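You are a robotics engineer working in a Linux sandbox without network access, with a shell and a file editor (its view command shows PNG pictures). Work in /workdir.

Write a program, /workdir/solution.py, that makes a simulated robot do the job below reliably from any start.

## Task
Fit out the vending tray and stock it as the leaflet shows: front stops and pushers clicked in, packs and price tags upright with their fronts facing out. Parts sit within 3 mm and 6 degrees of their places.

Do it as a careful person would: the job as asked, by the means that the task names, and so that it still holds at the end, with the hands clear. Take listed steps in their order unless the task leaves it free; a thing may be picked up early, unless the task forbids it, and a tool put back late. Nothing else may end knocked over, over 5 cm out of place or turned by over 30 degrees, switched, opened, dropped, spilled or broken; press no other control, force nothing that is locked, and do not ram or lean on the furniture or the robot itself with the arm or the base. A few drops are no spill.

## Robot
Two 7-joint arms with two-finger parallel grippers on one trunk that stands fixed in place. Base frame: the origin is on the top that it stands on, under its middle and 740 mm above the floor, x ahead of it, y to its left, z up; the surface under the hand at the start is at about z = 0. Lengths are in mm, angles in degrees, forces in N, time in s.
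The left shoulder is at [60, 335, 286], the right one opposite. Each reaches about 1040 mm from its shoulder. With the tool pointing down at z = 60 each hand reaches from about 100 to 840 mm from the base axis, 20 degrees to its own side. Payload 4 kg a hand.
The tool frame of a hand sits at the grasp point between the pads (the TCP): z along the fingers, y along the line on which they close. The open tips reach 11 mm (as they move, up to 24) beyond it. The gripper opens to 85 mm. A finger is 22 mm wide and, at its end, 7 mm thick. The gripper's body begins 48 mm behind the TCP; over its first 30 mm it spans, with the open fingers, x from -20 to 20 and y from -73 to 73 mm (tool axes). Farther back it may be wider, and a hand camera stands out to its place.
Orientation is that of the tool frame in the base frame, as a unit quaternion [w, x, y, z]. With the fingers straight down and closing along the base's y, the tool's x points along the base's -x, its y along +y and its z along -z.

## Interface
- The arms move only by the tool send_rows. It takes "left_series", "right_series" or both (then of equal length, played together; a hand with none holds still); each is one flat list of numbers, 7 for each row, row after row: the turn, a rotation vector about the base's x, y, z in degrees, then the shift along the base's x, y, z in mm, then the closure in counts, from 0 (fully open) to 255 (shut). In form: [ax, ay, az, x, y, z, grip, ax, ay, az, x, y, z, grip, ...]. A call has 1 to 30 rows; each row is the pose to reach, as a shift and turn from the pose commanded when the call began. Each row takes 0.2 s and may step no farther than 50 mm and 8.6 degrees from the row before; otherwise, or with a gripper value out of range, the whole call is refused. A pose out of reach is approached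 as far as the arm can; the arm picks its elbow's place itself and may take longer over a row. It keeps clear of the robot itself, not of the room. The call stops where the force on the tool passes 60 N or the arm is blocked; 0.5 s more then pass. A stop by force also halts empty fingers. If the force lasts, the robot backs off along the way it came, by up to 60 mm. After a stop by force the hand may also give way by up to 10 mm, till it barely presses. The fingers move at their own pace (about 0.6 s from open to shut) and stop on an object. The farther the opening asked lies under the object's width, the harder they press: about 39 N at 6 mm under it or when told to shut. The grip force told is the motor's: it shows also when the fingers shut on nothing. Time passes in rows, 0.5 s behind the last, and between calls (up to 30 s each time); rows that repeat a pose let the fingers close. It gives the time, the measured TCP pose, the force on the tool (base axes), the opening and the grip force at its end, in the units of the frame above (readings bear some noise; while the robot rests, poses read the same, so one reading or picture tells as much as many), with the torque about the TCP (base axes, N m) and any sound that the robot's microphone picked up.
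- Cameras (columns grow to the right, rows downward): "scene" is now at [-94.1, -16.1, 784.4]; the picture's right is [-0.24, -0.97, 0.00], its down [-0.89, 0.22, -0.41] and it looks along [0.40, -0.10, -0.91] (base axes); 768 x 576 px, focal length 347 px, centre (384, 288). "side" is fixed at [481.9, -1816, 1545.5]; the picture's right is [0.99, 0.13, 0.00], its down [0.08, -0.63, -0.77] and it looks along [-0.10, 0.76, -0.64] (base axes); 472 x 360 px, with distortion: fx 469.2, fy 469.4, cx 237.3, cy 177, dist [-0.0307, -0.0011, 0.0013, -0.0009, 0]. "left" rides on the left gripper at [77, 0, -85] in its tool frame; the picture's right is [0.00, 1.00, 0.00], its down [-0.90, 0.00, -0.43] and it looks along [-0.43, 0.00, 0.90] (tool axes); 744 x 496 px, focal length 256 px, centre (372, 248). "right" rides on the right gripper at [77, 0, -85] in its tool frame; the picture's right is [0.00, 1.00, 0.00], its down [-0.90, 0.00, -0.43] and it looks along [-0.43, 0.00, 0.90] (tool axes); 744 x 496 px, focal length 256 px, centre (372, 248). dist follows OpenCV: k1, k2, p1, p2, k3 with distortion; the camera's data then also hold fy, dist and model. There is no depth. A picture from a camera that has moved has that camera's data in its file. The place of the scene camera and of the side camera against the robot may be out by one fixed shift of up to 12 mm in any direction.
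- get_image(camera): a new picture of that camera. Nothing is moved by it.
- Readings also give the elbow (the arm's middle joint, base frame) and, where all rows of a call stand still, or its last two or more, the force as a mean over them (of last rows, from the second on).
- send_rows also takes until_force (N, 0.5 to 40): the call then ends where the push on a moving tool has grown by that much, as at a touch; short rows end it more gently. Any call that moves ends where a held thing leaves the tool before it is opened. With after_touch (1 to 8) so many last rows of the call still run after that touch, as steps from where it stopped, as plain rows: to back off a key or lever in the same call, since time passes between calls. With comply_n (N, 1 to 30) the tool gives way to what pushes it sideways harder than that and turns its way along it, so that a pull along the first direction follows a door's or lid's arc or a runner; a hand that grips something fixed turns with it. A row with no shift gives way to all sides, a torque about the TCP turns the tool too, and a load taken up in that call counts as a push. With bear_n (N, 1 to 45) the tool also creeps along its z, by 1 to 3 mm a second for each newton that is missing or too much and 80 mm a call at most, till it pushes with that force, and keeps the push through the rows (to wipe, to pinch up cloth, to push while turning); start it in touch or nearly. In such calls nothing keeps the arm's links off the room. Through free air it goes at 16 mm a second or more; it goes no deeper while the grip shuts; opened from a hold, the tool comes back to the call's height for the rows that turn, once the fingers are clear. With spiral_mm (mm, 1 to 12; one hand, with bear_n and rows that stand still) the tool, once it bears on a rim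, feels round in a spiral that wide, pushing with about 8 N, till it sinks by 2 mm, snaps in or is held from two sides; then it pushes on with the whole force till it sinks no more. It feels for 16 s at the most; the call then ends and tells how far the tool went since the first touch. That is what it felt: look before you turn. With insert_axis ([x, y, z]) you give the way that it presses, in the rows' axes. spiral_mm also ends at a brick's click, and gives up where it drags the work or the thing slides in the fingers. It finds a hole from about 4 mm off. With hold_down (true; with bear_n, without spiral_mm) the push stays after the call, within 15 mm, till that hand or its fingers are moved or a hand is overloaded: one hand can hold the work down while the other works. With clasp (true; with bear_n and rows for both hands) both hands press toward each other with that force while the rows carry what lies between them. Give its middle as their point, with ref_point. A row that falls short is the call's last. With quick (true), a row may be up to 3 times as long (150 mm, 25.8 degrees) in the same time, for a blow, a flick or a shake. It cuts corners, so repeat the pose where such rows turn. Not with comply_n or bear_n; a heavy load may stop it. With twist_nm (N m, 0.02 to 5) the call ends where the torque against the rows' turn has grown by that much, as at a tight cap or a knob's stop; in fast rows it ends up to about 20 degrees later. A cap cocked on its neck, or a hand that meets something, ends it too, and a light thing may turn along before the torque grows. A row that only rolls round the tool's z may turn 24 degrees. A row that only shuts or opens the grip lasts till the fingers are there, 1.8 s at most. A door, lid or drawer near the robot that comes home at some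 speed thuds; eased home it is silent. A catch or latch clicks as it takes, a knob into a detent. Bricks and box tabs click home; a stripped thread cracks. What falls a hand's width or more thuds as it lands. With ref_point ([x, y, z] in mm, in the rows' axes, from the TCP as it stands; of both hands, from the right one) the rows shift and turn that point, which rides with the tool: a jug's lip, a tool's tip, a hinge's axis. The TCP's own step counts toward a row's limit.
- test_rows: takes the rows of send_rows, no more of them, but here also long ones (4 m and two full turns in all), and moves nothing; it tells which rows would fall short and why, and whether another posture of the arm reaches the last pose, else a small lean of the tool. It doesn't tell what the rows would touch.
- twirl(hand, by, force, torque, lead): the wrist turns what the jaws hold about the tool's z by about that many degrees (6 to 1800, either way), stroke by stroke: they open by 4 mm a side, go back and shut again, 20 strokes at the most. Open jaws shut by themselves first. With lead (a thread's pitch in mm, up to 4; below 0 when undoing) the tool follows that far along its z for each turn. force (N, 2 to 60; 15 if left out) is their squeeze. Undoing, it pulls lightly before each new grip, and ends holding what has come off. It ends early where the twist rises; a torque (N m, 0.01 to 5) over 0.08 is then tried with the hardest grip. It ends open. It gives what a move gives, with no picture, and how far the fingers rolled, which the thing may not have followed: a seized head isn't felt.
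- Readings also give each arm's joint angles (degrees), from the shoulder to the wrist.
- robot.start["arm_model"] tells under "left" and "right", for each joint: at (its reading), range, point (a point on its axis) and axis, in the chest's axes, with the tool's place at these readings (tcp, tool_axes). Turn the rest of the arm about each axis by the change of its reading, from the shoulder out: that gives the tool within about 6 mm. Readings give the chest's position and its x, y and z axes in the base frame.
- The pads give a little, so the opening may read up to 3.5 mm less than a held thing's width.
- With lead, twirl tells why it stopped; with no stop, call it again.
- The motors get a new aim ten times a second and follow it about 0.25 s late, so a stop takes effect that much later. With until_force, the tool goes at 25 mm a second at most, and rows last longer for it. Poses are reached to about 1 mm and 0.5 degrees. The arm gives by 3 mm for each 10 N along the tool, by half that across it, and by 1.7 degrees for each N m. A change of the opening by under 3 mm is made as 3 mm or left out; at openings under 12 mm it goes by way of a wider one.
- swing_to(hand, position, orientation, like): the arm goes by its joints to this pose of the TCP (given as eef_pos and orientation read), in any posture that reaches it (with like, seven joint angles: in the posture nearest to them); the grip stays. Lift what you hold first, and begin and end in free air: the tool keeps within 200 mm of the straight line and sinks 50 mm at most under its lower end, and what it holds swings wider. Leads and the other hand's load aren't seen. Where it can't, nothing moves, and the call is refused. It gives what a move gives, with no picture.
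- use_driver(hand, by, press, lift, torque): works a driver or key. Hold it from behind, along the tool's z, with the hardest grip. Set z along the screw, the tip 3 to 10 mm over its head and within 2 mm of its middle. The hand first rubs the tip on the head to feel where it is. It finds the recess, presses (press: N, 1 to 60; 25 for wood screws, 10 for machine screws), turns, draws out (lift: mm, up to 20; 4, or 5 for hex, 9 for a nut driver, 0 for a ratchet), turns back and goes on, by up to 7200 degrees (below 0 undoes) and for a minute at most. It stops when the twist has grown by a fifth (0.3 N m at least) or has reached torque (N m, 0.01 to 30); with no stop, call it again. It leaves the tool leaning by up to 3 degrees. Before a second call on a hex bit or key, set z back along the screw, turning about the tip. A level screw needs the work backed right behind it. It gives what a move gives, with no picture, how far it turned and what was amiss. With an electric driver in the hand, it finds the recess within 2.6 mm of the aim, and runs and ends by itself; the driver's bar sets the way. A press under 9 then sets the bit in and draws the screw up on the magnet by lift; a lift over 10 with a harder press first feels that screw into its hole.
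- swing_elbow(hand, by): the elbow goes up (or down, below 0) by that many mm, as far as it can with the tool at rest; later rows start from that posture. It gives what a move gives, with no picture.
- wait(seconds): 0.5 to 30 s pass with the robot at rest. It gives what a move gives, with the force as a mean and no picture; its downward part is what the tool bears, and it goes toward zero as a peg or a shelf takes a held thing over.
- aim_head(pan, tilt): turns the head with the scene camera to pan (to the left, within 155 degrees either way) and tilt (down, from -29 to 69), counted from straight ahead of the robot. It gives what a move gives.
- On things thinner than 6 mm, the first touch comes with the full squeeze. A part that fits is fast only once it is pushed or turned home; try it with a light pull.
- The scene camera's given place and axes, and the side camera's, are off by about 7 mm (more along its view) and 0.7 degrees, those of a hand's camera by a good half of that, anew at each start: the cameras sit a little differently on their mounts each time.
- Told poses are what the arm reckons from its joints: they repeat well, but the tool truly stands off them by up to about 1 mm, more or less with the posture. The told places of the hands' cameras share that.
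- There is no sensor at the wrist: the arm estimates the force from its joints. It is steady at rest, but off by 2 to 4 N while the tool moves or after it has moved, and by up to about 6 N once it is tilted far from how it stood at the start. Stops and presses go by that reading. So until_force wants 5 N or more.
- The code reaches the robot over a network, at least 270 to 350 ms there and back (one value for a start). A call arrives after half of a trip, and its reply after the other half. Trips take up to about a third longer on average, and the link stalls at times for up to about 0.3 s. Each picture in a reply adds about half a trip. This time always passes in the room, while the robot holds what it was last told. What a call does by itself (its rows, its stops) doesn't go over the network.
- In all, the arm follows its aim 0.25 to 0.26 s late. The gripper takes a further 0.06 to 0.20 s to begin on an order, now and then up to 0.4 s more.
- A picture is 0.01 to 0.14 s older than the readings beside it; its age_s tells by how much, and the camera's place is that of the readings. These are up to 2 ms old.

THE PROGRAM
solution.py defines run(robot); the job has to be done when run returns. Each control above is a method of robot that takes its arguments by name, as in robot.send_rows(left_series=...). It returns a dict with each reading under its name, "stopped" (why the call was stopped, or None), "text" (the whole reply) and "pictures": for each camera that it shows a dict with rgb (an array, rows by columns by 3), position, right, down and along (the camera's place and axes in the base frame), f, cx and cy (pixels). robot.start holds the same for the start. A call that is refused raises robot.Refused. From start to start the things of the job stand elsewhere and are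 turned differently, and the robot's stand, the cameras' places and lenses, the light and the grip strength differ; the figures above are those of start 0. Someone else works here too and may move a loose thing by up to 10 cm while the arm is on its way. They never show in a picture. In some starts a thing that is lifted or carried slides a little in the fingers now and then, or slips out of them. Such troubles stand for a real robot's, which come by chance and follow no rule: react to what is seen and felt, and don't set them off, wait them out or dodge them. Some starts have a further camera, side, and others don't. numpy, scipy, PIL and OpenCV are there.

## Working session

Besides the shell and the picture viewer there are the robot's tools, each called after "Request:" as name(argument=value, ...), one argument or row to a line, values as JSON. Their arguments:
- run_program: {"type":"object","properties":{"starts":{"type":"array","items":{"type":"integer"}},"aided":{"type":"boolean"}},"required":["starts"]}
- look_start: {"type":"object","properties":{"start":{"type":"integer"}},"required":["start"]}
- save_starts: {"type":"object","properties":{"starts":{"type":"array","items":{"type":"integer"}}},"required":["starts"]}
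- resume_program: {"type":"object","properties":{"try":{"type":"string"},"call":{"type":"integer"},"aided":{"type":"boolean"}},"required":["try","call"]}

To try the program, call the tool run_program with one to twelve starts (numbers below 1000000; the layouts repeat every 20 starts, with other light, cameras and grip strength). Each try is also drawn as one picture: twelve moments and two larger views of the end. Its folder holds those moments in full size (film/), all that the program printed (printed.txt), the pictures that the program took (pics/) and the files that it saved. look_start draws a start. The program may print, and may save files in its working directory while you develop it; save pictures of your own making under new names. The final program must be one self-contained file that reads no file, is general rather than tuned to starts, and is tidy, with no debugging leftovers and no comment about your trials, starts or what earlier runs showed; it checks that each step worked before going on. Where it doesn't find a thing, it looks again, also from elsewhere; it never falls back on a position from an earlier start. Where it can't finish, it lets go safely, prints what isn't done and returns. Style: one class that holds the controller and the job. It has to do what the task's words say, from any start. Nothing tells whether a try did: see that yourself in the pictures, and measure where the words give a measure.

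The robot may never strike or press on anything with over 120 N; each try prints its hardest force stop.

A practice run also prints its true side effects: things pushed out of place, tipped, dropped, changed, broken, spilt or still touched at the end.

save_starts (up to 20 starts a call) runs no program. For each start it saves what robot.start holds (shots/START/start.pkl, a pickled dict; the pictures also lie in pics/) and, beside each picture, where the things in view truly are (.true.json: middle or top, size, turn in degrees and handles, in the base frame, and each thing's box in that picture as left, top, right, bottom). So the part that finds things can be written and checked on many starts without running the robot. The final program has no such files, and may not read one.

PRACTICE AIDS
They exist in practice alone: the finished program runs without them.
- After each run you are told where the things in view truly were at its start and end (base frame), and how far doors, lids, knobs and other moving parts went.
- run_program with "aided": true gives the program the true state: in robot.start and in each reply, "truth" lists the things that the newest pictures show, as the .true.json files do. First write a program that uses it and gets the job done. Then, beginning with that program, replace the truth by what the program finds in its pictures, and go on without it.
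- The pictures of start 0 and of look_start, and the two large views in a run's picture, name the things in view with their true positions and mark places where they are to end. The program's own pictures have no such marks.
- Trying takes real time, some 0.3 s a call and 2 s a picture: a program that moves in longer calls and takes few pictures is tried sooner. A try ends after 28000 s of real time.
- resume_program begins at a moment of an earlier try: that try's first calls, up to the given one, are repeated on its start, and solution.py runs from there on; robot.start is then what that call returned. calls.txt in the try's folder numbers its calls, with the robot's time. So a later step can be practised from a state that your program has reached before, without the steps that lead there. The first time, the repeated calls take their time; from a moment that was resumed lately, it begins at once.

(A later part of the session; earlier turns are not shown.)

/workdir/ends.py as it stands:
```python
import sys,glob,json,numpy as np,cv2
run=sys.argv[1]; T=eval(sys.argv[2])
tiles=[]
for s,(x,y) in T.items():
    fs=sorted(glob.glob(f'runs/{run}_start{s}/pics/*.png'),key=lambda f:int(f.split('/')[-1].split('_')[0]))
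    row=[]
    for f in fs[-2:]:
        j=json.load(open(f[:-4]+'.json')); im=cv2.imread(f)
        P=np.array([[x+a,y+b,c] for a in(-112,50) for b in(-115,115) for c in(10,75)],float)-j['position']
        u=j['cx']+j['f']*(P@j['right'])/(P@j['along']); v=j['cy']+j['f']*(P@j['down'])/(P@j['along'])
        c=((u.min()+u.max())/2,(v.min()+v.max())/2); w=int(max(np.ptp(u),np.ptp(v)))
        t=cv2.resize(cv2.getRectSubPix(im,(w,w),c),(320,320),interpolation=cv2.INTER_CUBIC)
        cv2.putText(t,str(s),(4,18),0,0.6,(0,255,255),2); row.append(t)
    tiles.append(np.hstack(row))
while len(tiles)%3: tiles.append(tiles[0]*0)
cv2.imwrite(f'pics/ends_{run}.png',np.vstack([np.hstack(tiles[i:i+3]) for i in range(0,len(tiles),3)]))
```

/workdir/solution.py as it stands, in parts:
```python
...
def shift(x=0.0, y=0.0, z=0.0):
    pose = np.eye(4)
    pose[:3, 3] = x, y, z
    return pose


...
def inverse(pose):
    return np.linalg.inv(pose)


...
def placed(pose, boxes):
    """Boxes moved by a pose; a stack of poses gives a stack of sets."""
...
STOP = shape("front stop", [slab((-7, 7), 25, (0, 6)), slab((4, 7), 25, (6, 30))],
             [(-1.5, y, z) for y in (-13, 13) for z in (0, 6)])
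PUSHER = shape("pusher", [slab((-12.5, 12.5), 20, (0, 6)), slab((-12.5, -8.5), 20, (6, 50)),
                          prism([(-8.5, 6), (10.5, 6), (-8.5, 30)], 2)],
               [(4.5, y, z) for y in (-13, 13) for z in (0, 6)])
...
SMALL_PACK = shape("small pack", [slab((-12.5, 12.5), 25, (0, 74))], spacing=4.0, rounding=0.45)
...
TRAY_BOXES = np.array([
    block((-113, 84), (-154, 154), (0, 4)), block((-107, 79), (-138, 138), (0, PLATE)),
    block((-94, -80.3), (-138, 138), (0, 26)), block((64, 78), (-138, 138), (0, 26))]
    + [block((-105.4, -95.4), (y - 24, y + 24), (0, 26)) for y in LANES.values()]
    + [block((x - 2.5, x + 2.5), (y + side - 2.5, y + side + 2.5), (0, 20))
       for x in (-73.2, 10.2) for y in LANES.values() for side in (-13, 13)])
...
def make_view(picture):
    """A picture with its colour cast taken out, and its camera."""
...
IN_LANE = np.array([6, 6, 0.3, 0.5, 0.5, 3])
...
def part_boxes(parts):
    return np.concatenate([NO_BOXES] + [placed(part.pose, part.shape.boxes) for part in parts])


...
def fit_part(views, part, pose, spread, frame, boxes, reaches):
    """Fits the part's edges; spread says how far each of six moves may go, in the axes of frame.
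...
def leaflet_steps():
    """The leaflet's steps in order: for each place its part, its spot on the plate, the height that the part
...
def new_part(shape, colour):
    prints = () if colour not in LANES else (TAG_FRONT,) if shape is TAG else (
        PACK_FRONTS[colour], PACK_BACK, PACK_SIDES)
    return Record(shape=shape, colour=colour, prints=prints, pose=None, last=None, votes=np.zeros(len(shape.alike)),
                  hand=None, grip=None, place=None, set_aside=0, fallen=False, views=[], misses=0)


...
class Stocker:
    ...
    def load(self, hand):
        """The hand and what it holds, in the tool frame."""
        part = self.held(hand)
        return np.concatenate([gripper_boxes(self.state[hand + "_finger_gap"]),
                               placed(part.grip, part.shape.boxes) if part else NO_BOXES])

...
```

View /workdir/pics/ends_022.png

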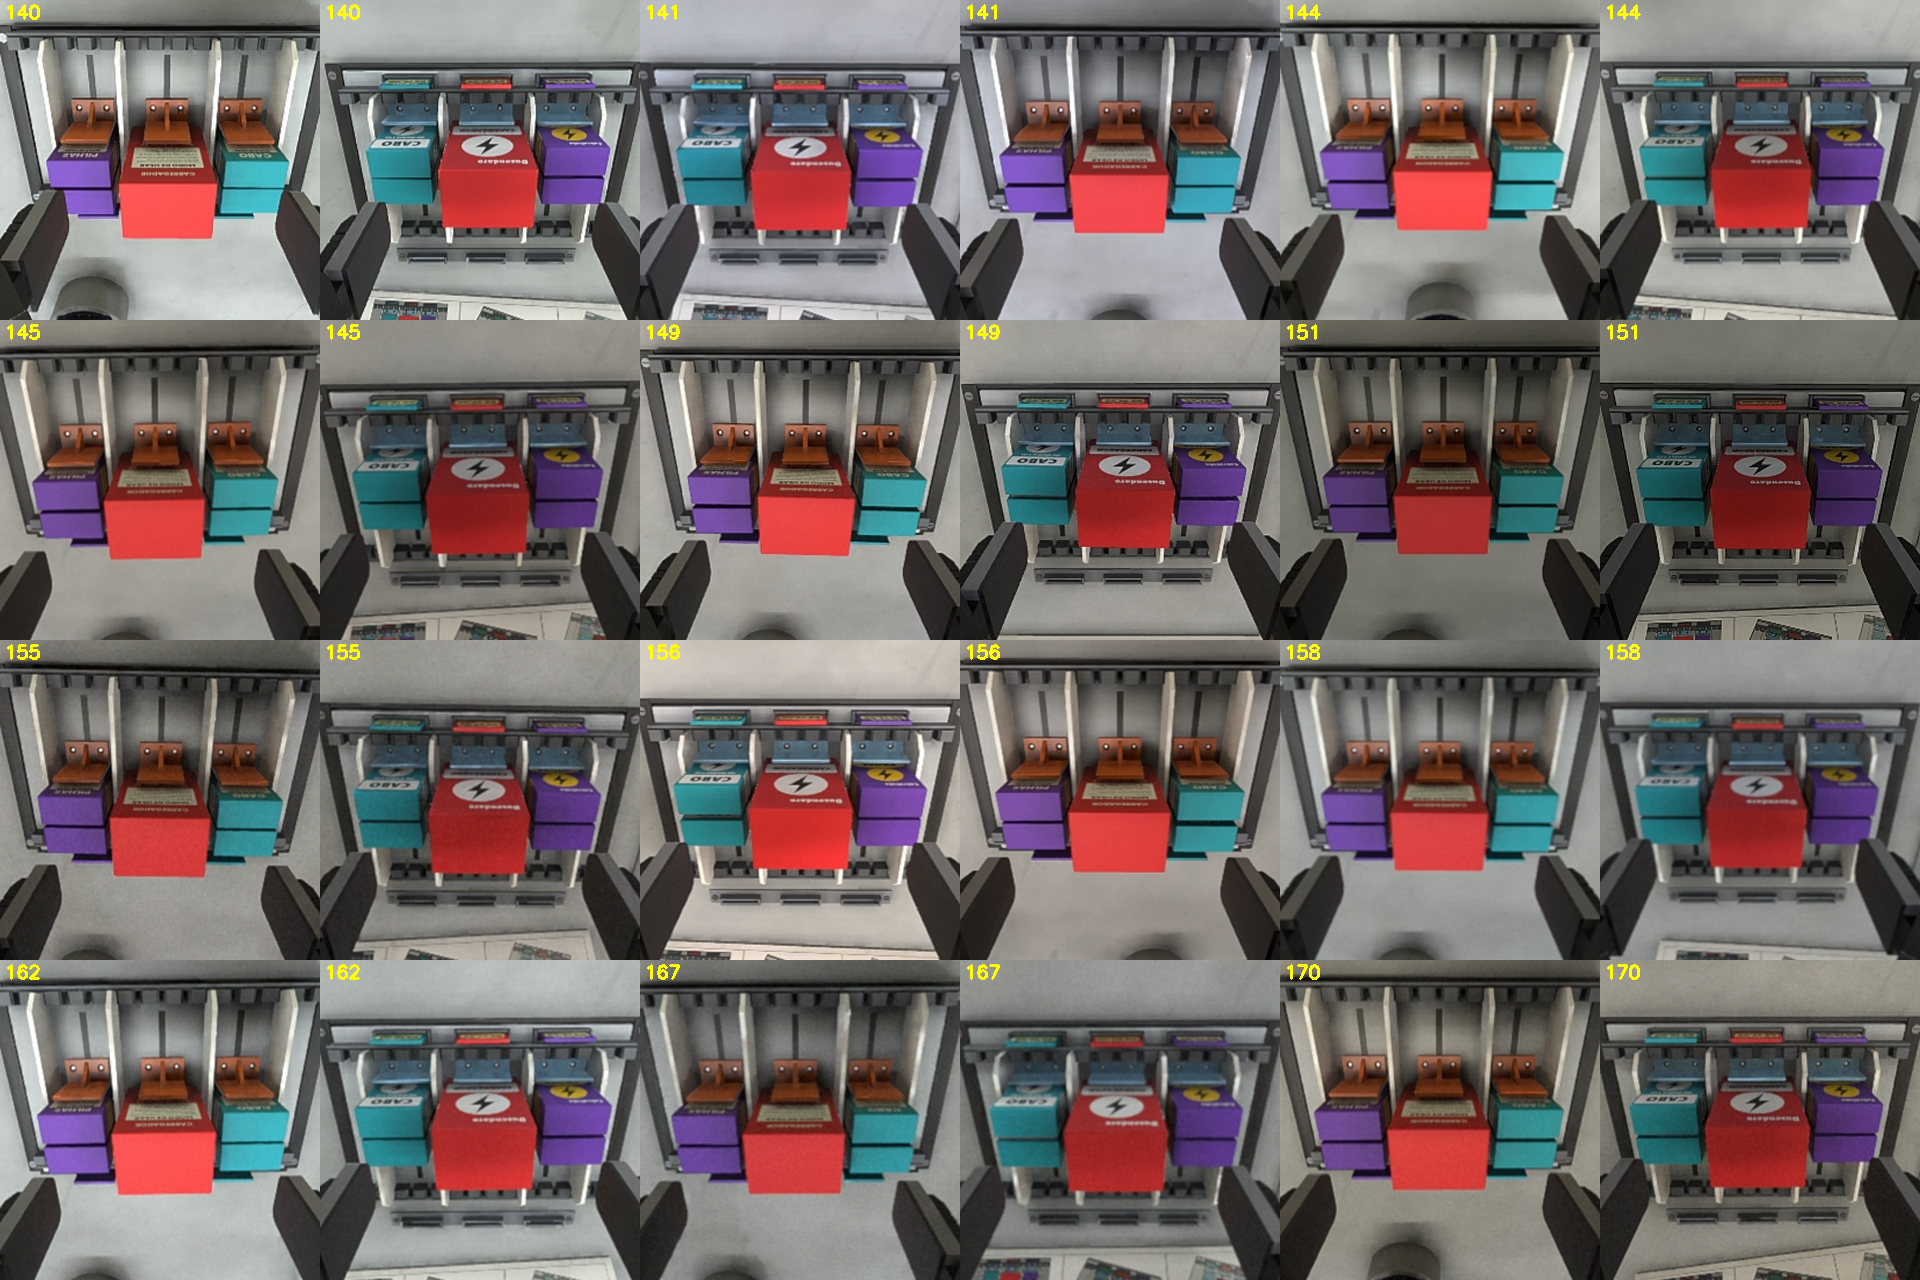

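Request:
run_program(
  starts=[183,186,188,192,193,194,197,199],
)

```text
start 183: the program ran to its end; ended at 1241 s after 569 calls; force stops 0; side effects: none; picture: runs/023_start183/film.png
truly, at the start (base frame, mm): lane divider middle [330.0, 193.0, 20.0], turned -87.0 degrees; lane divider middle [348.0, 127.0, 24.0], turned -90.0 degrees; lane divider middle [346.0, 22.0, 20.0], turned -91.0 degrees; lane divider middle [348.0, 59.0, 24.0], turned -90.0 degrees; price tag middle [413.0, -225.0, 20.0], turned -90.0 degrees; small battery pack middle [198.0, -377.0, 37.0], turned 170.0 degrees; small battery pack middle [143.0, -384.0, 37.0], turned -90.0 degrees; price tag middle [413.0, -75.0, 20.0], turned -90.0 degrees; wall charger pack middle [443.0, -496.0, 53.0], turned -80.0 degrees; price tag middle [413.0, -150.0, 20.0], turned -90.0 degrees; data cable pack middle [322.0, -377.0, 37.0], turned -110.0 degrees; data cable pack middle [226.0, -464.0, 37.0], turned -113.0 degrees; front stop middle [135.0, 31.0, 15.0], turned -85.0 degrees; lane pusher middle [290.0, 275.0, 25.0], turned -95.0 degrees; front stop middle [212.0, 98.0, 3.0], turned -1.0 degrees; lane pusher middle [380.0, 286.0, 25.0], turned -74.0 degrees
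truly, at the end (base frame, mm): lane divider middle [278.0, -51.0, 32.0], turned -90.0 degrees; lane divider middle [278.0, -251.0, 32.0], turned 90.0 degrees; lane divider middle [278.0, -191.0, 32.0], turned 90.0 degrees; lane divider middle [278.0, -110.0, 32.0], turned -90.0 degrees; price tag middle [186.0, -79.0, 28.0], turned -90.0 degrees; small battery pack middle [266.0, -80.0, 49.0], turned -90.0 degrees; small battery pack middle [237.0, -80.0, 49.0], turned -90.0 degrees; price tag middle [185.0, -149.0, 28.0], turned -90.0 degrees; wall charger pack middle [250.0, -150.0, 65.0], turned -90.0 degrees; price tag middle [185.0, -220.0, 28.0], turned -90.0 degrees; data cable pack middle [263.0, -220.0, 49.0], turned -90.0 degrees; data cable pack middle [235.0, -220.0, 49.0], turned -90.0 degrees; front stop middle [214.0, -80.0, 27.0], turned -90.0 degrees; front stop middle [214.0, -150.0, 27.0], turned -90.0 degrees; front stop middle [214.0, -220.0, 27.0], turned -90.0 degrees
blue front stop at x -72, y 70: the front stop left the hand
red large pack at x -36, y 0: the large pack left the hand
The tray is fitted out and stocked.

start 186: the program ran to its end; ended at 1058 s after 493 calls; force stops 0; side effects: none; picture: runs/023_start186/film.png
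truly, at the start (base frame, mm): lane divider middle [429.0, 298.0, 20.0], turned -91.0 degrees; lane divider middle [398.0, 227.0, 24.0], turned -90.0 degrees; lane divider middle [398.0, 193.0, 24.0], turned -90.0 degrees; lane divider middle [398.0, 159.0, 24.0], turned -90.0 degrees; price tag middle [463.0, -125.0, 20.0], turned -90.0 degrees; small battery pack middle [146.0, -172.0, 37.0], turned -108.0 degrees; small battery pack middle [254.0, -281.0, 37.0], turned -94.0 degrees; price tag middle [463.0, 25.0, 20.0], turned -90.0 degrees; wall charger pack middle [432.0, -344.0, 53.0], turned -107.0 degrees; price tag middle [463.0, -50.0, 20.0], turned -90.0 degrees; data cable pack middle [428.0, -248.0, 37.0], turned -58.0 degrees; data cable pack middle [298.0, -370.0, 37.0], turned -84.0 degrees; front stop middle [237.0, 144.0, 3.0], turned -156.0 degrees; lane pusher middle [236.0, 317.0, 25.0], turned -82.0 degrees; front stop middle [219.0, 249.0, 15.0], turned -82.0 degrees; lane pusher middle [421.0, 376.0, 25.0], turned -66.0 degrees
truly, at the end (base frame, mm): lane divider middle [327.0, 50.0, 32.0], turned 90.0 degrees; lane divider middle [328.0, -11.0, 32.0], turned -90.0 degrees; lane divider middle [328.0, -91.0, 32.0], turned 90.0 degrees; lane divider middle [327.0, -150.0, 32.0], turned -90.0 degrees; price tag middle [235.0, 20.0, 28.0], turned -90.0 degrees; small battery pack middle [286.0, 20.0, 49.0], turned -90.0 degrees; small battery pack middle [313.0, 20.0, 49.0], turned -90.0 degrees; price tag middle [235.0, -50.0, 28.0], turned -90.0 degrees; wall charger pack middle [299.0, -51.0, 65.0], turned -90.0 degrees; price tag middle [235.0, -120.0, 28.0], turned -90.0 degrees; data cable pack middle [313.0, -120.0, 49.0],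 turned -90.0 degrees; data cable pack middle [286.0, -120.0, 49.0], turned -90.0 degrees; front stop middle [263.0, -50.0, 27.0], turned -90.0 degrees; lane pusher middle [341.0, -50.0, 37.0], turned -90.0 degrees; front stop middle [263.0, 20.0, 27.0], turned -90.0 degrees; lane pusher middle [341.0, 20.0, 37.0], turned -90.0 degrees
The tray is fitted out and stocked.

start 188: the program ran to its end; ended at 1151 s after 564 calls; force stops 0; side effects: none; picture: runs/023_start188/film.png
truly, at the start (base frame, mm): lane divider middle [401.0, 402.0, 2.0], turned 87.0 degrees; lane divider middle [398.0, 327.0, 24.0], turned -90.0 degrees; lane divider middle [398.0, 293.0, 24.0], turned -90.0 degrees; lane divider middle [398.0, 259.0, 24.0], turned -90.0 degrees; price tag middle [463.0, -25.0, 20.0], turned -90.0 degrees; small battery pack middle [202.0, -166.0, 37.0], turned -120.0 degrees; small battery pack middle [286.0, -185.0, 37.0], turned -90.0 degrees; price tag middle [463.0, 125.0, 20.0], turned -90.0 degrees; wall charger pack middle [424.0, -213.0, 53.0], turned -84.0 degrees; price tag middle [463.0, 50.0, 20.0], turned -90.0 degrees; data cable pack middle [335.0, -162.0, 37.0], turned -88.0 degrees; data cable pack middle [342.0, -257.0, 37.0], turned -106.0 degrees; front stop middle [208.0, 252.0, 15.0], turned -80.0 degrees; lane pusher middle [367.0, 462.0, 25.0], turned -87.0 degrees; front stop middle [154.0, 297.0, 15.0], turned -112.0 degrees; lane pusher middle [435.0, 445.0, 25.0], turned -86.0 degrees
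truly, at the end (base frame, mm): lane divider middle [328.0, 150.0, 32.0], turned 90.0 degrees; lane divider middle [327.0, 90.0, 32.0], turned 90.0 degrees; lane divider middle [327.0, 9.0, 32.0], turned 90.0 degrees; lane divider middle [327.0, -50.0, 32.0], turned -90.0 degrees; price tag middle [235.0, 120.0, 28.0], turned -90.0 degrees; small battery pack middle [286.0, 121.0, 49.0], turned -90.0 degrees; small battery pack middle [314.0, 121.0, 49.0], turned -90.0 degrees; price tag middle [235.0, 50.0, 28.0], turned -90.0 degrees; wall charger pack middle [300.0, 50.0, 65.0], turned -90.0 degrees; price tag middle [235.0, -20.0, 28.0], turned -90.0 degrees; data cable pack middle [313.0, -20.0, 49.0], turned -90.0 degrees; data cable pack middle [286.0, -20.0, 49.0], turned -90.0 degrees; front stop middle [263.0, 50.0, 27.0], turned -90.0 degrees; lane pusher middle [341.0, 50.0, 37.0], turned -90.0 degrees; front stop middle [263.0, -20.0, 27.0], turned -90.0 degrees; lane pusher middle [341.0, 120.0, 37.0], turned -90.0 degrees
orange pusher at x 6, y -70: the pusher cannot be grasped where it is
purple small pack at x -49, y 70: the small pack is off by 2.6 mm and 5.2 degrees
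The tray is fitted out and stocked.

start 192: the program ran to its end; ended at 1425 s after 634 calls; force stops 0; side effects: none; picture: runs/023_start192/film.png
truly, at the start (base frame, mm): lane divider middle [298.0, 287.0, 20.0], turned -94.0 degrees; lane divider middle [298.0, 227.0, 24.0], turned -90.0 degrees; lane divider middle [298.0, 193.0, 24.0], turned -90.0 degrees; lane divider middle [338.0, 122.0, 20.0], turned -91.0 degrees; price tag middle [363.0, -125.0, 20.0], turned -90.0 degrees; small battery pack middle [115.0, -251.0, 37.0], turned -112.0 degrees; small battery pack middle [303.0, -301.0, 37.0], turned -98.0 degrees; price tag middle [363.0, 25.0, 20.0], turned -90.0 degrees; wall charger pack middle [354.0, -427.0, 53.0], turned -102.0 degrees; price tag middle [363.0, -50.0, 20.0], turned -90.0 degrees; data cable pack middle [339.0, -227.0, 37.0], turned -149.0 degrees; data cable pack middle [160.0, -324.0, 37.0], turned -58.0 degrees; front stop middle [161.0, 164.0, 15.0], turned -104.0 degrees; lane pusher middle [135.0, 239.0, 25.0], turned -74.0 degrees; front stop middle [183.0, 296.0, 15.0], turned -103.0 degrees; lane pusher middle [447.0, 251.0, 25.0], turned -102.0 degrees
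truly, at the end (base frame, mm): lane divider middle [227.0, 50.0, 32.0], turned -90.0 degrees; lane divider middle [228.0, -10.0, 32.0], turned -90.0 degrees; lane divider middle [227.0, -91.0, 32.0], turned -90.0 degrees; lane divider middle [228.0, -150.0, 32.0], turned 90.0 degrees; price tag middle [135.0, 19.0, 28.0], turned -90.0 degrees; small battery pack middle [186.0, 19.0, 49.0], turned -90.0 degrees; small battery pack middle [214.0, 20.0, 49.0], turned -90.0 degrees; price tag middle [135.0, -51.0, 28.0], turned -91.0 degrees; wall charger pack middle [200.0, -50.0, 65.0], turned -90.0 degrees; price tag middle [134.0, -120.0, 28.0], turned -91.0 degrees; data cable pack middle [214.0, -120.0, 49.0], turned -91.0 degrees; data cable pack middle [186.0, -121.0, 49.0], turned -90.0 degrees; front stop middle [163.0, 20.0, 27.0], turned -90.0 degrees; lane pusher middle [241.0, -50.0, 37.0], turned -91.0 degrees; front stop middle [163.0, -50.0, 27.0], turned -90.0 degrees; lane pusher middle [241.0, 20.0, 37.0], turned -90.0 degrees
blue front stop at x -72, y -70: the front stop left the hand
orange pusher at x 6, y 0: the pusher left the hand
orange pusher at x 6, y -70: the fingers closed to 0.0 mm on a pusher 4 mm wide
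orange pusher at x 6, y -70: the pusher left the hand
orange pusher at x 6, y -70: the pusher left the hand
purple small pack at x -22, y 70: the small pack left the hand
The tray is fitted out and stocked.

start 193: the program ran to its end; ended at 1070 s after 490 calls; force stops 0; side effects: none; picture: runs/023_start193/film.png
truly, at the start (base frame, mm): lane divider middle [405.0, 285.0, 20.0], turned -87.0 degrees; lane divider middle [412.0, 261.0, 24.0], turned -90.0 degrees; lane divider middle [398.0, 193.0, 24.0], turned -90.0 degrees; lane divider middle [403.0, 130.0, 20.0], turned -91.0 degrees; price tag middle [463.0, -125.0, 20.0], turned -90.0 degrees; small battery pack middle [215.0, -260.0, 37.0], turned -110.0 degrees; small battery pack middle [248.0, -370.0, 37.0], turned -101.0 degrees; price tag middle [463.0, 25.0, 20.0], turned -90.0 degrees; wall charger pack middle [437.0, -358.0, 53.0], turned -106.0 degrees; price tag middle [463.0, -50.0, 20.0], turned -90.0 degrees; data cable pack middle [438.0, -260.0, 37.0], turned -88.0 degrees; data cable pack middle [312.0, -279.0, 37.0], turned -1.0 degrees; front stop middle [186.0, 102.0, 15.0], turned -93.0 degrees; lane pusher middle [336.0, 337.0, 25.0], turned -86.0 degrees; front stop middle [271.0, 218.0, 15.0], turned -79.0 degrees; lane pusher middle [385.0, 374.0, 25.0], turned -72.0 degrees
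truly, at the end (base frame, mm): lane divider middle [327.0, 50.0, 32.0], turned -90.0 degrees; lane divider middle [327.0, -10.0, 32.0], turned -90.0 degrees; lane divider middle [327.0, -91.0, 32.0], turned 90.0 degrees; lane divider middle [327.0, -150.0, 32.0], turned 90.0 degrees; price tag middle [235.0, 20.0, 28.0], turned -90.0 degrees; small battery pack middle [314.0, 20.0, 49.0], turned -90.0 degrees; small battery pack middle [287.0, 20.0, 49.0], turned -90.0 degrees; price tag middle [235.0, -50.0, 28.0], turned -91.0 degrees; wall charger pack middle [300.0, -51.0, 65.0], turned -90.0 degrees; price tag middle [235.0, -121.0, 28.0], turned -90.0 degrees; data cable pack middle [286.0, -120.0, 49.0], turned -90.0 degrees; data cable pack middle [313.0, -120.0, 49.0], turned -90.0 degrees; front stop middle [264.0, 20.0, 27.0], turned -90.0 degrees; lane pusher middle [341.0, -50.0, 37.0], turned -90.0 degrees; front stop middle [264.0, -50.0, 27.0], turned -90.0 degrees; lane pusher middle [341.0, 20.0, 37.0], turned -90.0 degrees
The tray is fitted out and stocked.

start 194: the program ran to its end; ended at 1046 s after 497 calls; force stops 0; side effects: none; picture: runs/023_start194/film.png
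truly, at the start (base frame, mm): lane divider middle [298.0, 261.0, 24.0], turned -90.0 degrees; lane divider middle [298.0, 227.0, 24.0], turned -90.0 degrees; lane divider middle [298.0, 193.0, 24.0], turned -90.0 degrees; lane divider middle [275.0, 121.0, 20.0], turned -99.0 degrees; price tag middle [363.0, -125.0, 20.0], turned -90.0 degrees; small battery pack middle [63.0, -194.0, 37.0], turned -112.0 degrees; small battery pack middle [178.0, -306.0, 37.0], turned -73.0 degrees; price tag middle [363.0, 25.0, 20.0], turned -90.0 degrees; wall charger pack middle [397.0, -452.0, 53.0], turned -30.0 degrees; price tag middle [363.0, -50.0, 20.0], turned -90.0 degrees; data cable pack middle [260.0, -273.0, 37.0], turned -171.0 degrees; data cable pack middle [280.0, -394.0, 37.0], turned -72.0 degrees; front stop middle [147.0, 157.0, 3.0], turned -155.0 degrees; lane pusher middle [282.0, 361.0, 25.0], turned -86.0 degrees; front stop middle [40.0, 136.0, 15.0], turned -109.0 degrees; lane pusher middle [409.0, 334.0, 25.0], turned -75.0 degrees
truly, at the end (base frame, mm): lane divider middle [228.0, 51.0, 32.0], turned -90.0 degrees; lane divider middle [227.0, -10.0, 32.0], turned -90.0 degrees; lane divider middle [228.0, -90.0, 32.0], turned -90.0 degrees; lane divider middle [226.0, -150.0, 32.0], turned 90.0 degrees; price tag middle [135.0, 21.0, 28.0], turned -90.0 degrees; small battery pack middle [214.0, 21.0, 49.0], turned -90.0 degrees; small battery pack middle [186.0, 21.0, 49.0], turned -90.0 degrees; price tag middle [135.0, -50.0, 28.0], turned -90.0 degrees; wall charger pack middle [199.0, -50.0, 65.0], turned -90.0 degrees; price tag middle [134.0, -119.0, 28.0], turned -90.0 degrees; data cable pack middle [213.0, -119.0, 49.0],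 turned -90.0 degrees; data cable pack middle [186.0, -119.0, 49.0], turned -90.0 degrees; front stop middle [163.0, -49.0, 27.0], turned -90.0 degrees; lane pusher middle [241.0, -50.0, 37.0], turned -90.0 degrees; front stop middle [163.0, 21.0, 27.0], turned -90.0 degrees; lane pusher middle [241.0, 20.0, 37.0], turned -90.0 degrees
The tray is fitted out and stocked.

start 197: the program ran to its end; ended at 1112 s after 530 calls; force stops 0; side effects: none; picture: runs/023_start197/film.png
truly, at the start (base frame, mm): lane divider middle [349.0, 333.0, 20.0], turned -90.0 degrees; lane divider middle [348.0, 277.0, 24.0], turned -90.0 degrees; lane divider middle [348.0, 243.0, 24.0], turned -90.0 degrees; lane divider middle [359.0, 168.0, 5.0], turned -90.0 degrees; price tag middle [413.0, -75.0, 20.0], turned -90.0 degrees; small battery pack middle [145.0, -199.0, 37.0], turned -85.0 degrees; small battery pack middle [142.0, -266.0, 37.0], turned -150.0 degrees; price tag middle [413.0, 75.0, 20.0], turned -90.0 degrees; wall charger pack middle [459.0, -379.0, 53.0], turned 31.0 degrees; price tag middle [413.0, 0.0, 20.0], turned -90.0 degrees; data cable pack middle [234.0, -212.0, 37.0], turned -74.0 degrees; data cable pack middle [306.0, -214.0, 37.0], turned -82.0 degrees; front stop middle [114.0, 84.0, 3.0], turned -81.0 degrees; lane pusher middle [325.0, 415.0, 25.0], turned -84.0 degrees; front stop middle [167.0, 211.0, 15.0], turned -87.0 degrees; lane pusher middle [461.0, 296.0, 25.0], turned -98.0 degrees
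truly, at the end (base frame, mm): lane divider middle [278.0, 39.0, 32.0], turned -90.0 degrees; lane divider middle [278.0, -40.0, 32.0], turned -90.0 degrees; lane divider middle [277.0, -100.0, 32.0], turned -90.0 degrees; lane divider middle [277.0, 100.0, 32.0], turned -90.0 degrees; price tag middle [185.0, 70.0, 28.0], turned -90.0 degrees; small battery pack middle [263.0, 70.0, 49.0], turned -90.0 degrees; small battery pack middle [236.0, 71.0, 49.0], turned -90.0 degrees; price tag middle [186.0, -1.0, 28.0], turned -90.0 degrees; wall charger pack middle [249.0, 0.0, 65.0], turned -90.0 degrees; price tag middle [185.0, -70.0, 28.0], turned -90.0 degrees; data cable pack middle [235.0, -70.0, 49.0], turned -90.0 degrees; data cable pack middle [263.0, -70.0, 49.0], turned -90.0 degrees; front stop middle [214.0, 0.0, 27.0], turned -90.0 degrees; lane pusher middle [291.0, 0.0, 37.0], turned -90.0 degrees; front stop middle [214.0, 70.0, 27.0], turned -89.0 degrees; lane pusher middle [291.0, 70.0, 37.0], turned -90.0 degrees
The tray is fitted out and stocked.

start 199: the program ran to its end; ended at 1015 s after 493 calls; force stops 0; side effects: none; picture: runs/023_start199/film.png
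truly, at the start (base frame, mm): lane divider middle [462.0, 298.0, 2.0], turned 100.0 degrees; lane divider middle [398.0, 227.0, 24.0], turned -90.0 degrees; lane divider middle [398.0, 193.0, 24.0], turned -90.0 degrees; lane divider middle [398.0, 131.0, 20.0], turned -84.0 degrees; price tag middle [463.0, -125.0, 20.0], turned -90.0 degrees; small battery pack middle [162.0, -187.0, 37.0], turned -138.0 degrees; small battery pack middle [165.0, -343.0, 37.0], turned -58.0 degrees; price tag middle [463.0, 25.0, 20.0], turned -90.0 degrees; wall charger pack middle [393.0, -454.0, 53.0], turned -56.0 degrees; price tag middle [463.0, -50.0, 20.0], turned -90.0 degrees; data cable pack middle [402.0, -284.0, 37.0], turned -14.0 degrees; data cable pack middle [241.0, -325.0, 37.0], turned 175.0 degrees; front stop middle [151.0, 60.0, 3.0], turned -150.0 degrees; lane pusher middle [359.0, 359.0, 25.0], turned -88.0 degrees; front stop middle [163.0, 205.0, 15.0], turned -90.0 degrees; lane pusher middle [419.0, 367.0, 25.0], turned -118.0 degrees
truly, at the end (base frame, mm): lane divider middle [327.0, 50.0, 32.0], turned 90.0 degrees; lane divider middle [327.0, -10.0, 32.0], turned -90.0 degrees; lane divider middle [327.0, -90.0, 32.0], turned -90.0 degrees; lane divider middle [328.0, -150.0, 32.0], turned -90.0 degrees; price tag middle [235.0, 20.0, 28.0], turned -90.0 degrees; small battery pack middle [313.0, 20.0, 49.0], turned -90.0 degrees; small battery pack middle [287.0, 20.0, 49.0], turned -90.0 degrees; price tag middle [235.0, -49.0, 28.0], turned -90.0 degrees; wall charger pack middle [300.0, -50.0, 65.0], turned -90.0 degrees; price tag middle [235.0, -119.0, 28.0], turned -90.0 degrees; data cable pack middle [314.0, -119.0, 49.0],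 turned -90.0 degrees; data cable pack middle [286.0, -120.0, 49.0], turned -90.0 degrees; front stop middle [263.0, -120.0, 27.0], turned -90.0 degrees; lane pusher middle [341.0, -120.0, 37.0], turned -89.0 degrees; front stop middle [263.0, -50.0, 27.0], turned -90.0 degrees; lane pusher middle [341.0, -50.0, 37.0], turned -90.0 degrees
The tray is fitted out and stocked.
```

```bash
cd /workdir && python3 ends.py 023 "{183:(285,-150),186:(335,-50),188:(335,50),192:(235,-50),193:(335,-50),194:(235,-50),197:(285,0),199:(335,-50)}"; ls runs/023_start183/pics | grep png | tail -32 | tr '\n' ' '; cat runs/023_start183/pics/$(ls runs/023_start183/pics | grep json | tail -1); grep -n -A22 "^def seat_fit\|^def leaflet_steps\|^def make_view" solution.py; grep -n "IN_SLOT\|IN_FRAME" solution.py | head -4
```

```text
452_left.png 455_left.png 458_left.png 465_left.png 474_left.png 480_right.png 483_right.png 496_right.png 499_right.png 506_right.png 514_right.png 517_right.png 521_right.png 528_right.png 536_right.png 539_right.png 541_right.png 548_right.png 557_right.png 560_right.png 567_right.png 570_right.png 576_left.png 583_right.png 586_right.png 589_right.png 592_right.png 595_right.png 602_right.png 611_right.png 614_right.png 620_left.png {"position": [129.6, -150.7, 289.8], "right": [-0.0006, 1.0, -0.0009], "down": [0.9021, 0.001, 0.4316], "along": [0.4316, -0.0005, -0.9021], "f": 256.1, "cx": 372.0, "cy": 248.0, "age_s": 0.074}423:def make_view(picture):
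424-    """A picture with its colour cast taken out, and its camera."""
425-    rgb = cv2.GaussianBlur(np.asarray(picture["rgb"], np.float32), (0, 0), 0.7) + 2
426-    light = rgb.mean(2)
427-    usable = (light > 0.6 * np.percentile(light, 70)) & (rgb.max(2) < 252)
428-    tints = (rgb / light[..., None])[usable][::7]
429-    cast = np.median(tints, 0)
430-    cast = np.median(tints[np.abs(tints - cast).max(1) < 0.06], 0)
431-    gain = 1 / (cast * np.median(light[usable]))
432-    rgb = (rgb * gain).astype(np.float32)
433-    told = camera_pose(picture)
434-    return Record(rgb=rgb, light=rgb.mean(2), ceiling=257 * gain.mean(), told=told, camera=told,
435-                  focal=float(picture["f"]), centre=np.array([picture["cx"], picture["cy"]]) - 0.5, maps={},
436-                  blind=np.zeros(light.shape, bool), screens=NO_BOXES)
437-
438-
439-def project(view, points):
440-    local = (np.asarray(points, float) - view.camera[:3, 3]) @ view.camera[:3, :3]
441-    return local[..., :2] / np.maximum(local[..., 2:], 1.0) * view.focal + view.centre
442-
443-
444-def back_project(view, pixels, height):
445-    """Where the rays of these pixels meet the level plane at this height."""
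--
941:def seat_fit(views, part, seat, others, boxes):
942-    """The fit of a part that should be in this seat: square in it unless the pictures clearly differ."""
943-    def best(offsets, spread, reaches):
944-        fits = [rate(views, part, seat @ offset, spread, others, boxes, reaches) for offset in [np.eye(4), *offsets]]
945-        return max(fits, key=lambda fit: fit.merit + 0.02 * (fit is fits[0]))
946-
947-    square = best(NUDGED, IN_LANE, (4, 2.5, 1.5)) if part.shape in PACKS else best([], IN_SLOT, (4, 2.5, 1.5))
948-    askew = best(ON_A_RAIL if part.shape is DIVIDER else [], ASKEW, (9, 6, 3, 1.5))
949-    riding = part.shape is DIVIDER and difference(DIVIDER, askew.pose, seat)[0] > 4.5
950-    return askew if askew.merit > square.merit + (0.0 if riding else 0.1) else square
951-
952-
953-def matches(view, part, image, seed, turns):
954-    """Resting poses whose outlines match the colour round a place on the table, with their scores."""
955-    shape, eye, found = part.shape, view.camera[:3, 3], []
956-    step = 1.5 if shape.size.max() < 60 else 2.0
957-    for rest in shape.rests:
958-        height = apply(rest, shape.middle)[2] * (2 if part.colour == "white" else 1)
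959-        scale = (eye[2] - height) / eye[2]
960-        trials = shift(*eye[:2] + (seed - eye[:2]) * scale) @ turn("z", turns) @ rest
961-        shadows = [[[(eye[:2] + (p[:, :2] - eye[:2]) * eye[2] / (eye[2] - p[:, 2:]) - seed)[:, ::-1] / step
962-                     for p in sets] for sets in outlines(part, pose)] for pose in trials]
963-        half = min(int(max(np.abs(np.vstack(whole)).max() for whole, _ in shadows)) + 5, 150)
--
1312:def leaflet_steps():
1313-    """The leaflet's steps in order: for each place its part, its spot on the plate, the height that the part
1314-    clears above and just before its seat, whether it clicks in, and how far off it may be seen to sit."""
1315-    def place(shape, colour, x, y, clear, entry, clicks=False):
1316-        return Record(shape=shape, colour=colour, pose=shift(x, y, PLATE), clear=clear, entry=entry, clicks=clicks,
1317-                      leeway=2.4 if shape.plate else 1.9, part=None,
1318-                      name=f"{colour} {shape.name} at x {x:.0f}, y {y:.0f}")
1319-
1320-    return ([place(DIVIDER, "white", -8.2, y, 28, 18) for y in (-100, -40, 40, 100)]
1321-            + [place(STOP, "blue", -71.7, y, 48, 18, True) for y in LANES.values()]
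1322-            + [place(PUSHER, "orange", 5.7, y, 48, 12, True) for y in LANES.values()]
1323-            + [place(TAG, colour, -100.4, y, 30, 18) for colour, y in LANES.items()]
1324-            + [place(SMALL_PACK, colour, x, LANES[colour], clear, 36)
1325-               for colour in ("purple", "teal") for x, clear in ((-21.9, 58), (-49.4, 82))]
1326-            + [place(LARGE_PACK, "red", -35.6, 0, 82, 36)])
1327-
1328-
1329-def new_part(shape, colour):
1330-    prints = () if colour not in LANES else (TAG_FRONT,) if shape is TAG else (
1331-        PACK_FRONTS[colour], PACK_BACK, PACK_SIDES)
1332-    return Record(shape=shape, colour=colour, prints=prints, pose=None, last=None, votes=np.zeros(len(shape.alike)),
1333-                  hand=None, grip=None, place=None, set_aside=0, fallen=False, views=[], misses=0)
1334-
615:IN_FRAME = np.array([2, 2, 0.01, 0.01, 0.01, 0.4])
616:IN_SLOT = np.array([2, 2, 0.3, 0.5, 0.5, 2])
947:    square = best(NUDGED, IN_LANE, (4, 2.5, 1.5)) if part.shape in PACKS else best([], IN_SLOT, (4, 2.5, 1.5))
1670:        pose, edges, count = fit_lines(view, STRIPES, self.tray, IN_FRAME, screens(), (5, 3, 2))
```

View /workdir/pics/ends_023.png

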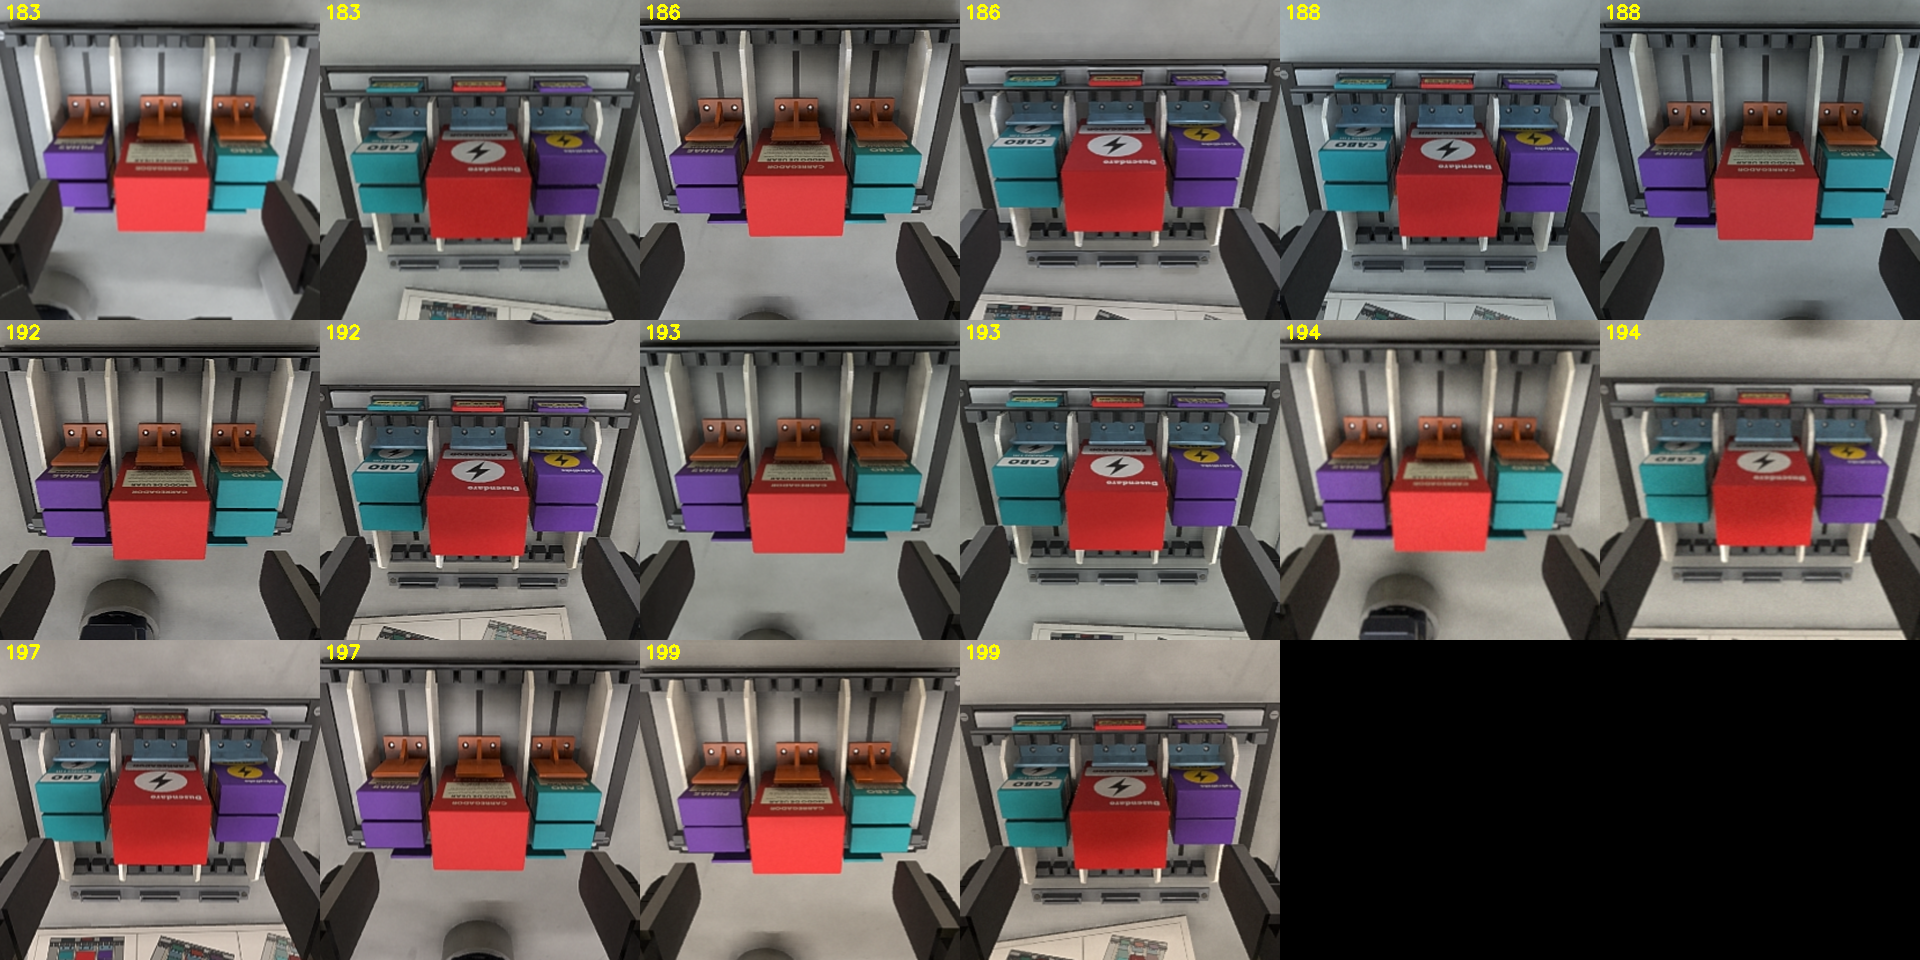

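```bash
cd /workdir && export OMP_NUM_THREADS=1 && cat > t40.py <<'E'
import json,numpy as np,cv2
from solution import *
np.set_printoptions(precision=1,suppress=True)
pl=leaflet_steps()
for n in ('570_right','576_left','614_right','620_left'):
    f='runs/023_start183/pics/'+n
    p=json.load(open(f+'.json')); p['rgb']=cv2.imread(f+'.png')[...,::-1]
    v=make_view(p); v.hand=n.split('_')[1]; tray=shift(285.6,-150); v.bench=tray
    parts=[]
    for q in pl:
        a=new_part(q.shape,q.colour); a.pose=tray@q.pose; parts.append(a)
    print(n)
    for a,q in zip(parts,pl):
        if q.shape in (SMALL_PACK,PUSHER,STOP):
            scr=np.concatenate([part_boxes([b for b in parts if b is not a]),placed(tray,TRAY_BOXES)])
            fit,_,met=fit_part([v],a,a.pose,IN_LANE,a.pose,scr,(6,4,2.5,1.5))
            if met>0.45: print('   ',q.name,(inverse(a.pose)@fit)[:2,3],round(met,2))
E
python3 t40.py; cmp solution.py runs/023_start199/solution.py && cmp solution.py runs/022_start140/solution.py && echo same; cat runs/02[23]_start*/printed.txt | grep -c "left the hand"; grep -l "left the hand" runs/02[23]_start*/printed.txt; cat runs/02[23]_start*/printed.txt | grep -v "left the hand" | sort | uniq -c
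```

```text
570_right
    orange pusher at x 6, y 70 [ 3.9 -4.2] 0.46
    orange pusher at x 6, y 0 [ 4.8 -1.9] 0.47
    orange pusher at x 6, y -70 [4.3 0.3] 0.61
    purple small pack at x -22, y 70 [ 9.2 -6.4] 0.62
    teal small pack at x -22, y -70 [7.1 0.6] 0.53
    teal small pack at x -49, y -70 [7.9 0.2] 0.55
576_left
    blue front stop at x -72, y 70 [2.  1.9] 0.51
    blue front stop at x -72, y 0 [2.5 0. ] 0.68
    blue front stop at x -72, y -70 [ 2.3 -2.1] 0.49
    purple small pack at x -22, y 70 [6.  3.2] 0.57
    purple small pack at x -49, y 70 [3.5 3.3] 0.47
    teal small pack at x -22, y -70 [ 4.8 -2.7] 0.65
614_right
    orange pusher at x 6, y 0 [ 4.  -1.8] 0.67
    orange pusher at x 6, y -70 [4.3 0.5] 0.62
    purple small pack at x -22, y 70 [ 9.  -4.1] 0.55
    teal small pack at x -22, y -70 [7.1 3. ] 0.6
    teal small pack at x -49, y -70 [7.8 0.6] 0.59
620_left
    blue front stop at x -72, y 70 [1.9 2.5] 0.59
    blue front stop at x -72, y 0 [2.4 0.3] 0.69
    blue front stop at x -72, y -70 [ 2.6 -2.3] 0.52
    purple small pack at x -22, y 70 [5.6 1.9] 0.59
    purple small pack at x -49, y 70 [3.1 3. ] 0.51
    teal small pack at x -22, y -70 [ 4.7 -2.2] 0.67
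same
10
runs/022_start140/printed.txt
runs/022_start155/printed.txt
runs/023_start183/printed.txt
runs/023_start192/printed.txt
     20 The tray is fitted out and stocked.
      1 blue front stop at x -72, y -70: a front stop is not where it was
      1 orange pusher at x 6, y -70: the fingers closed to 0.0 mm on a pusher 4 mm wide
      1 orange pusher at x 6, y -70: the fingers closed to 30.5 mm on a pusher 40 mm wide
      1 orange pusher at x 6, y -70: the pusher cannot be grasped where it is
      1 orange pusher at x 6, y 0: the fingers closed to 0.0 mm on a pusher 4 mm wide
      1 purple small pack at x -49, y 70: the small pack is off by 2.6 mm and 5.2 degrees
      2 white divider at x -8, y -40: a divider is not where it was
```

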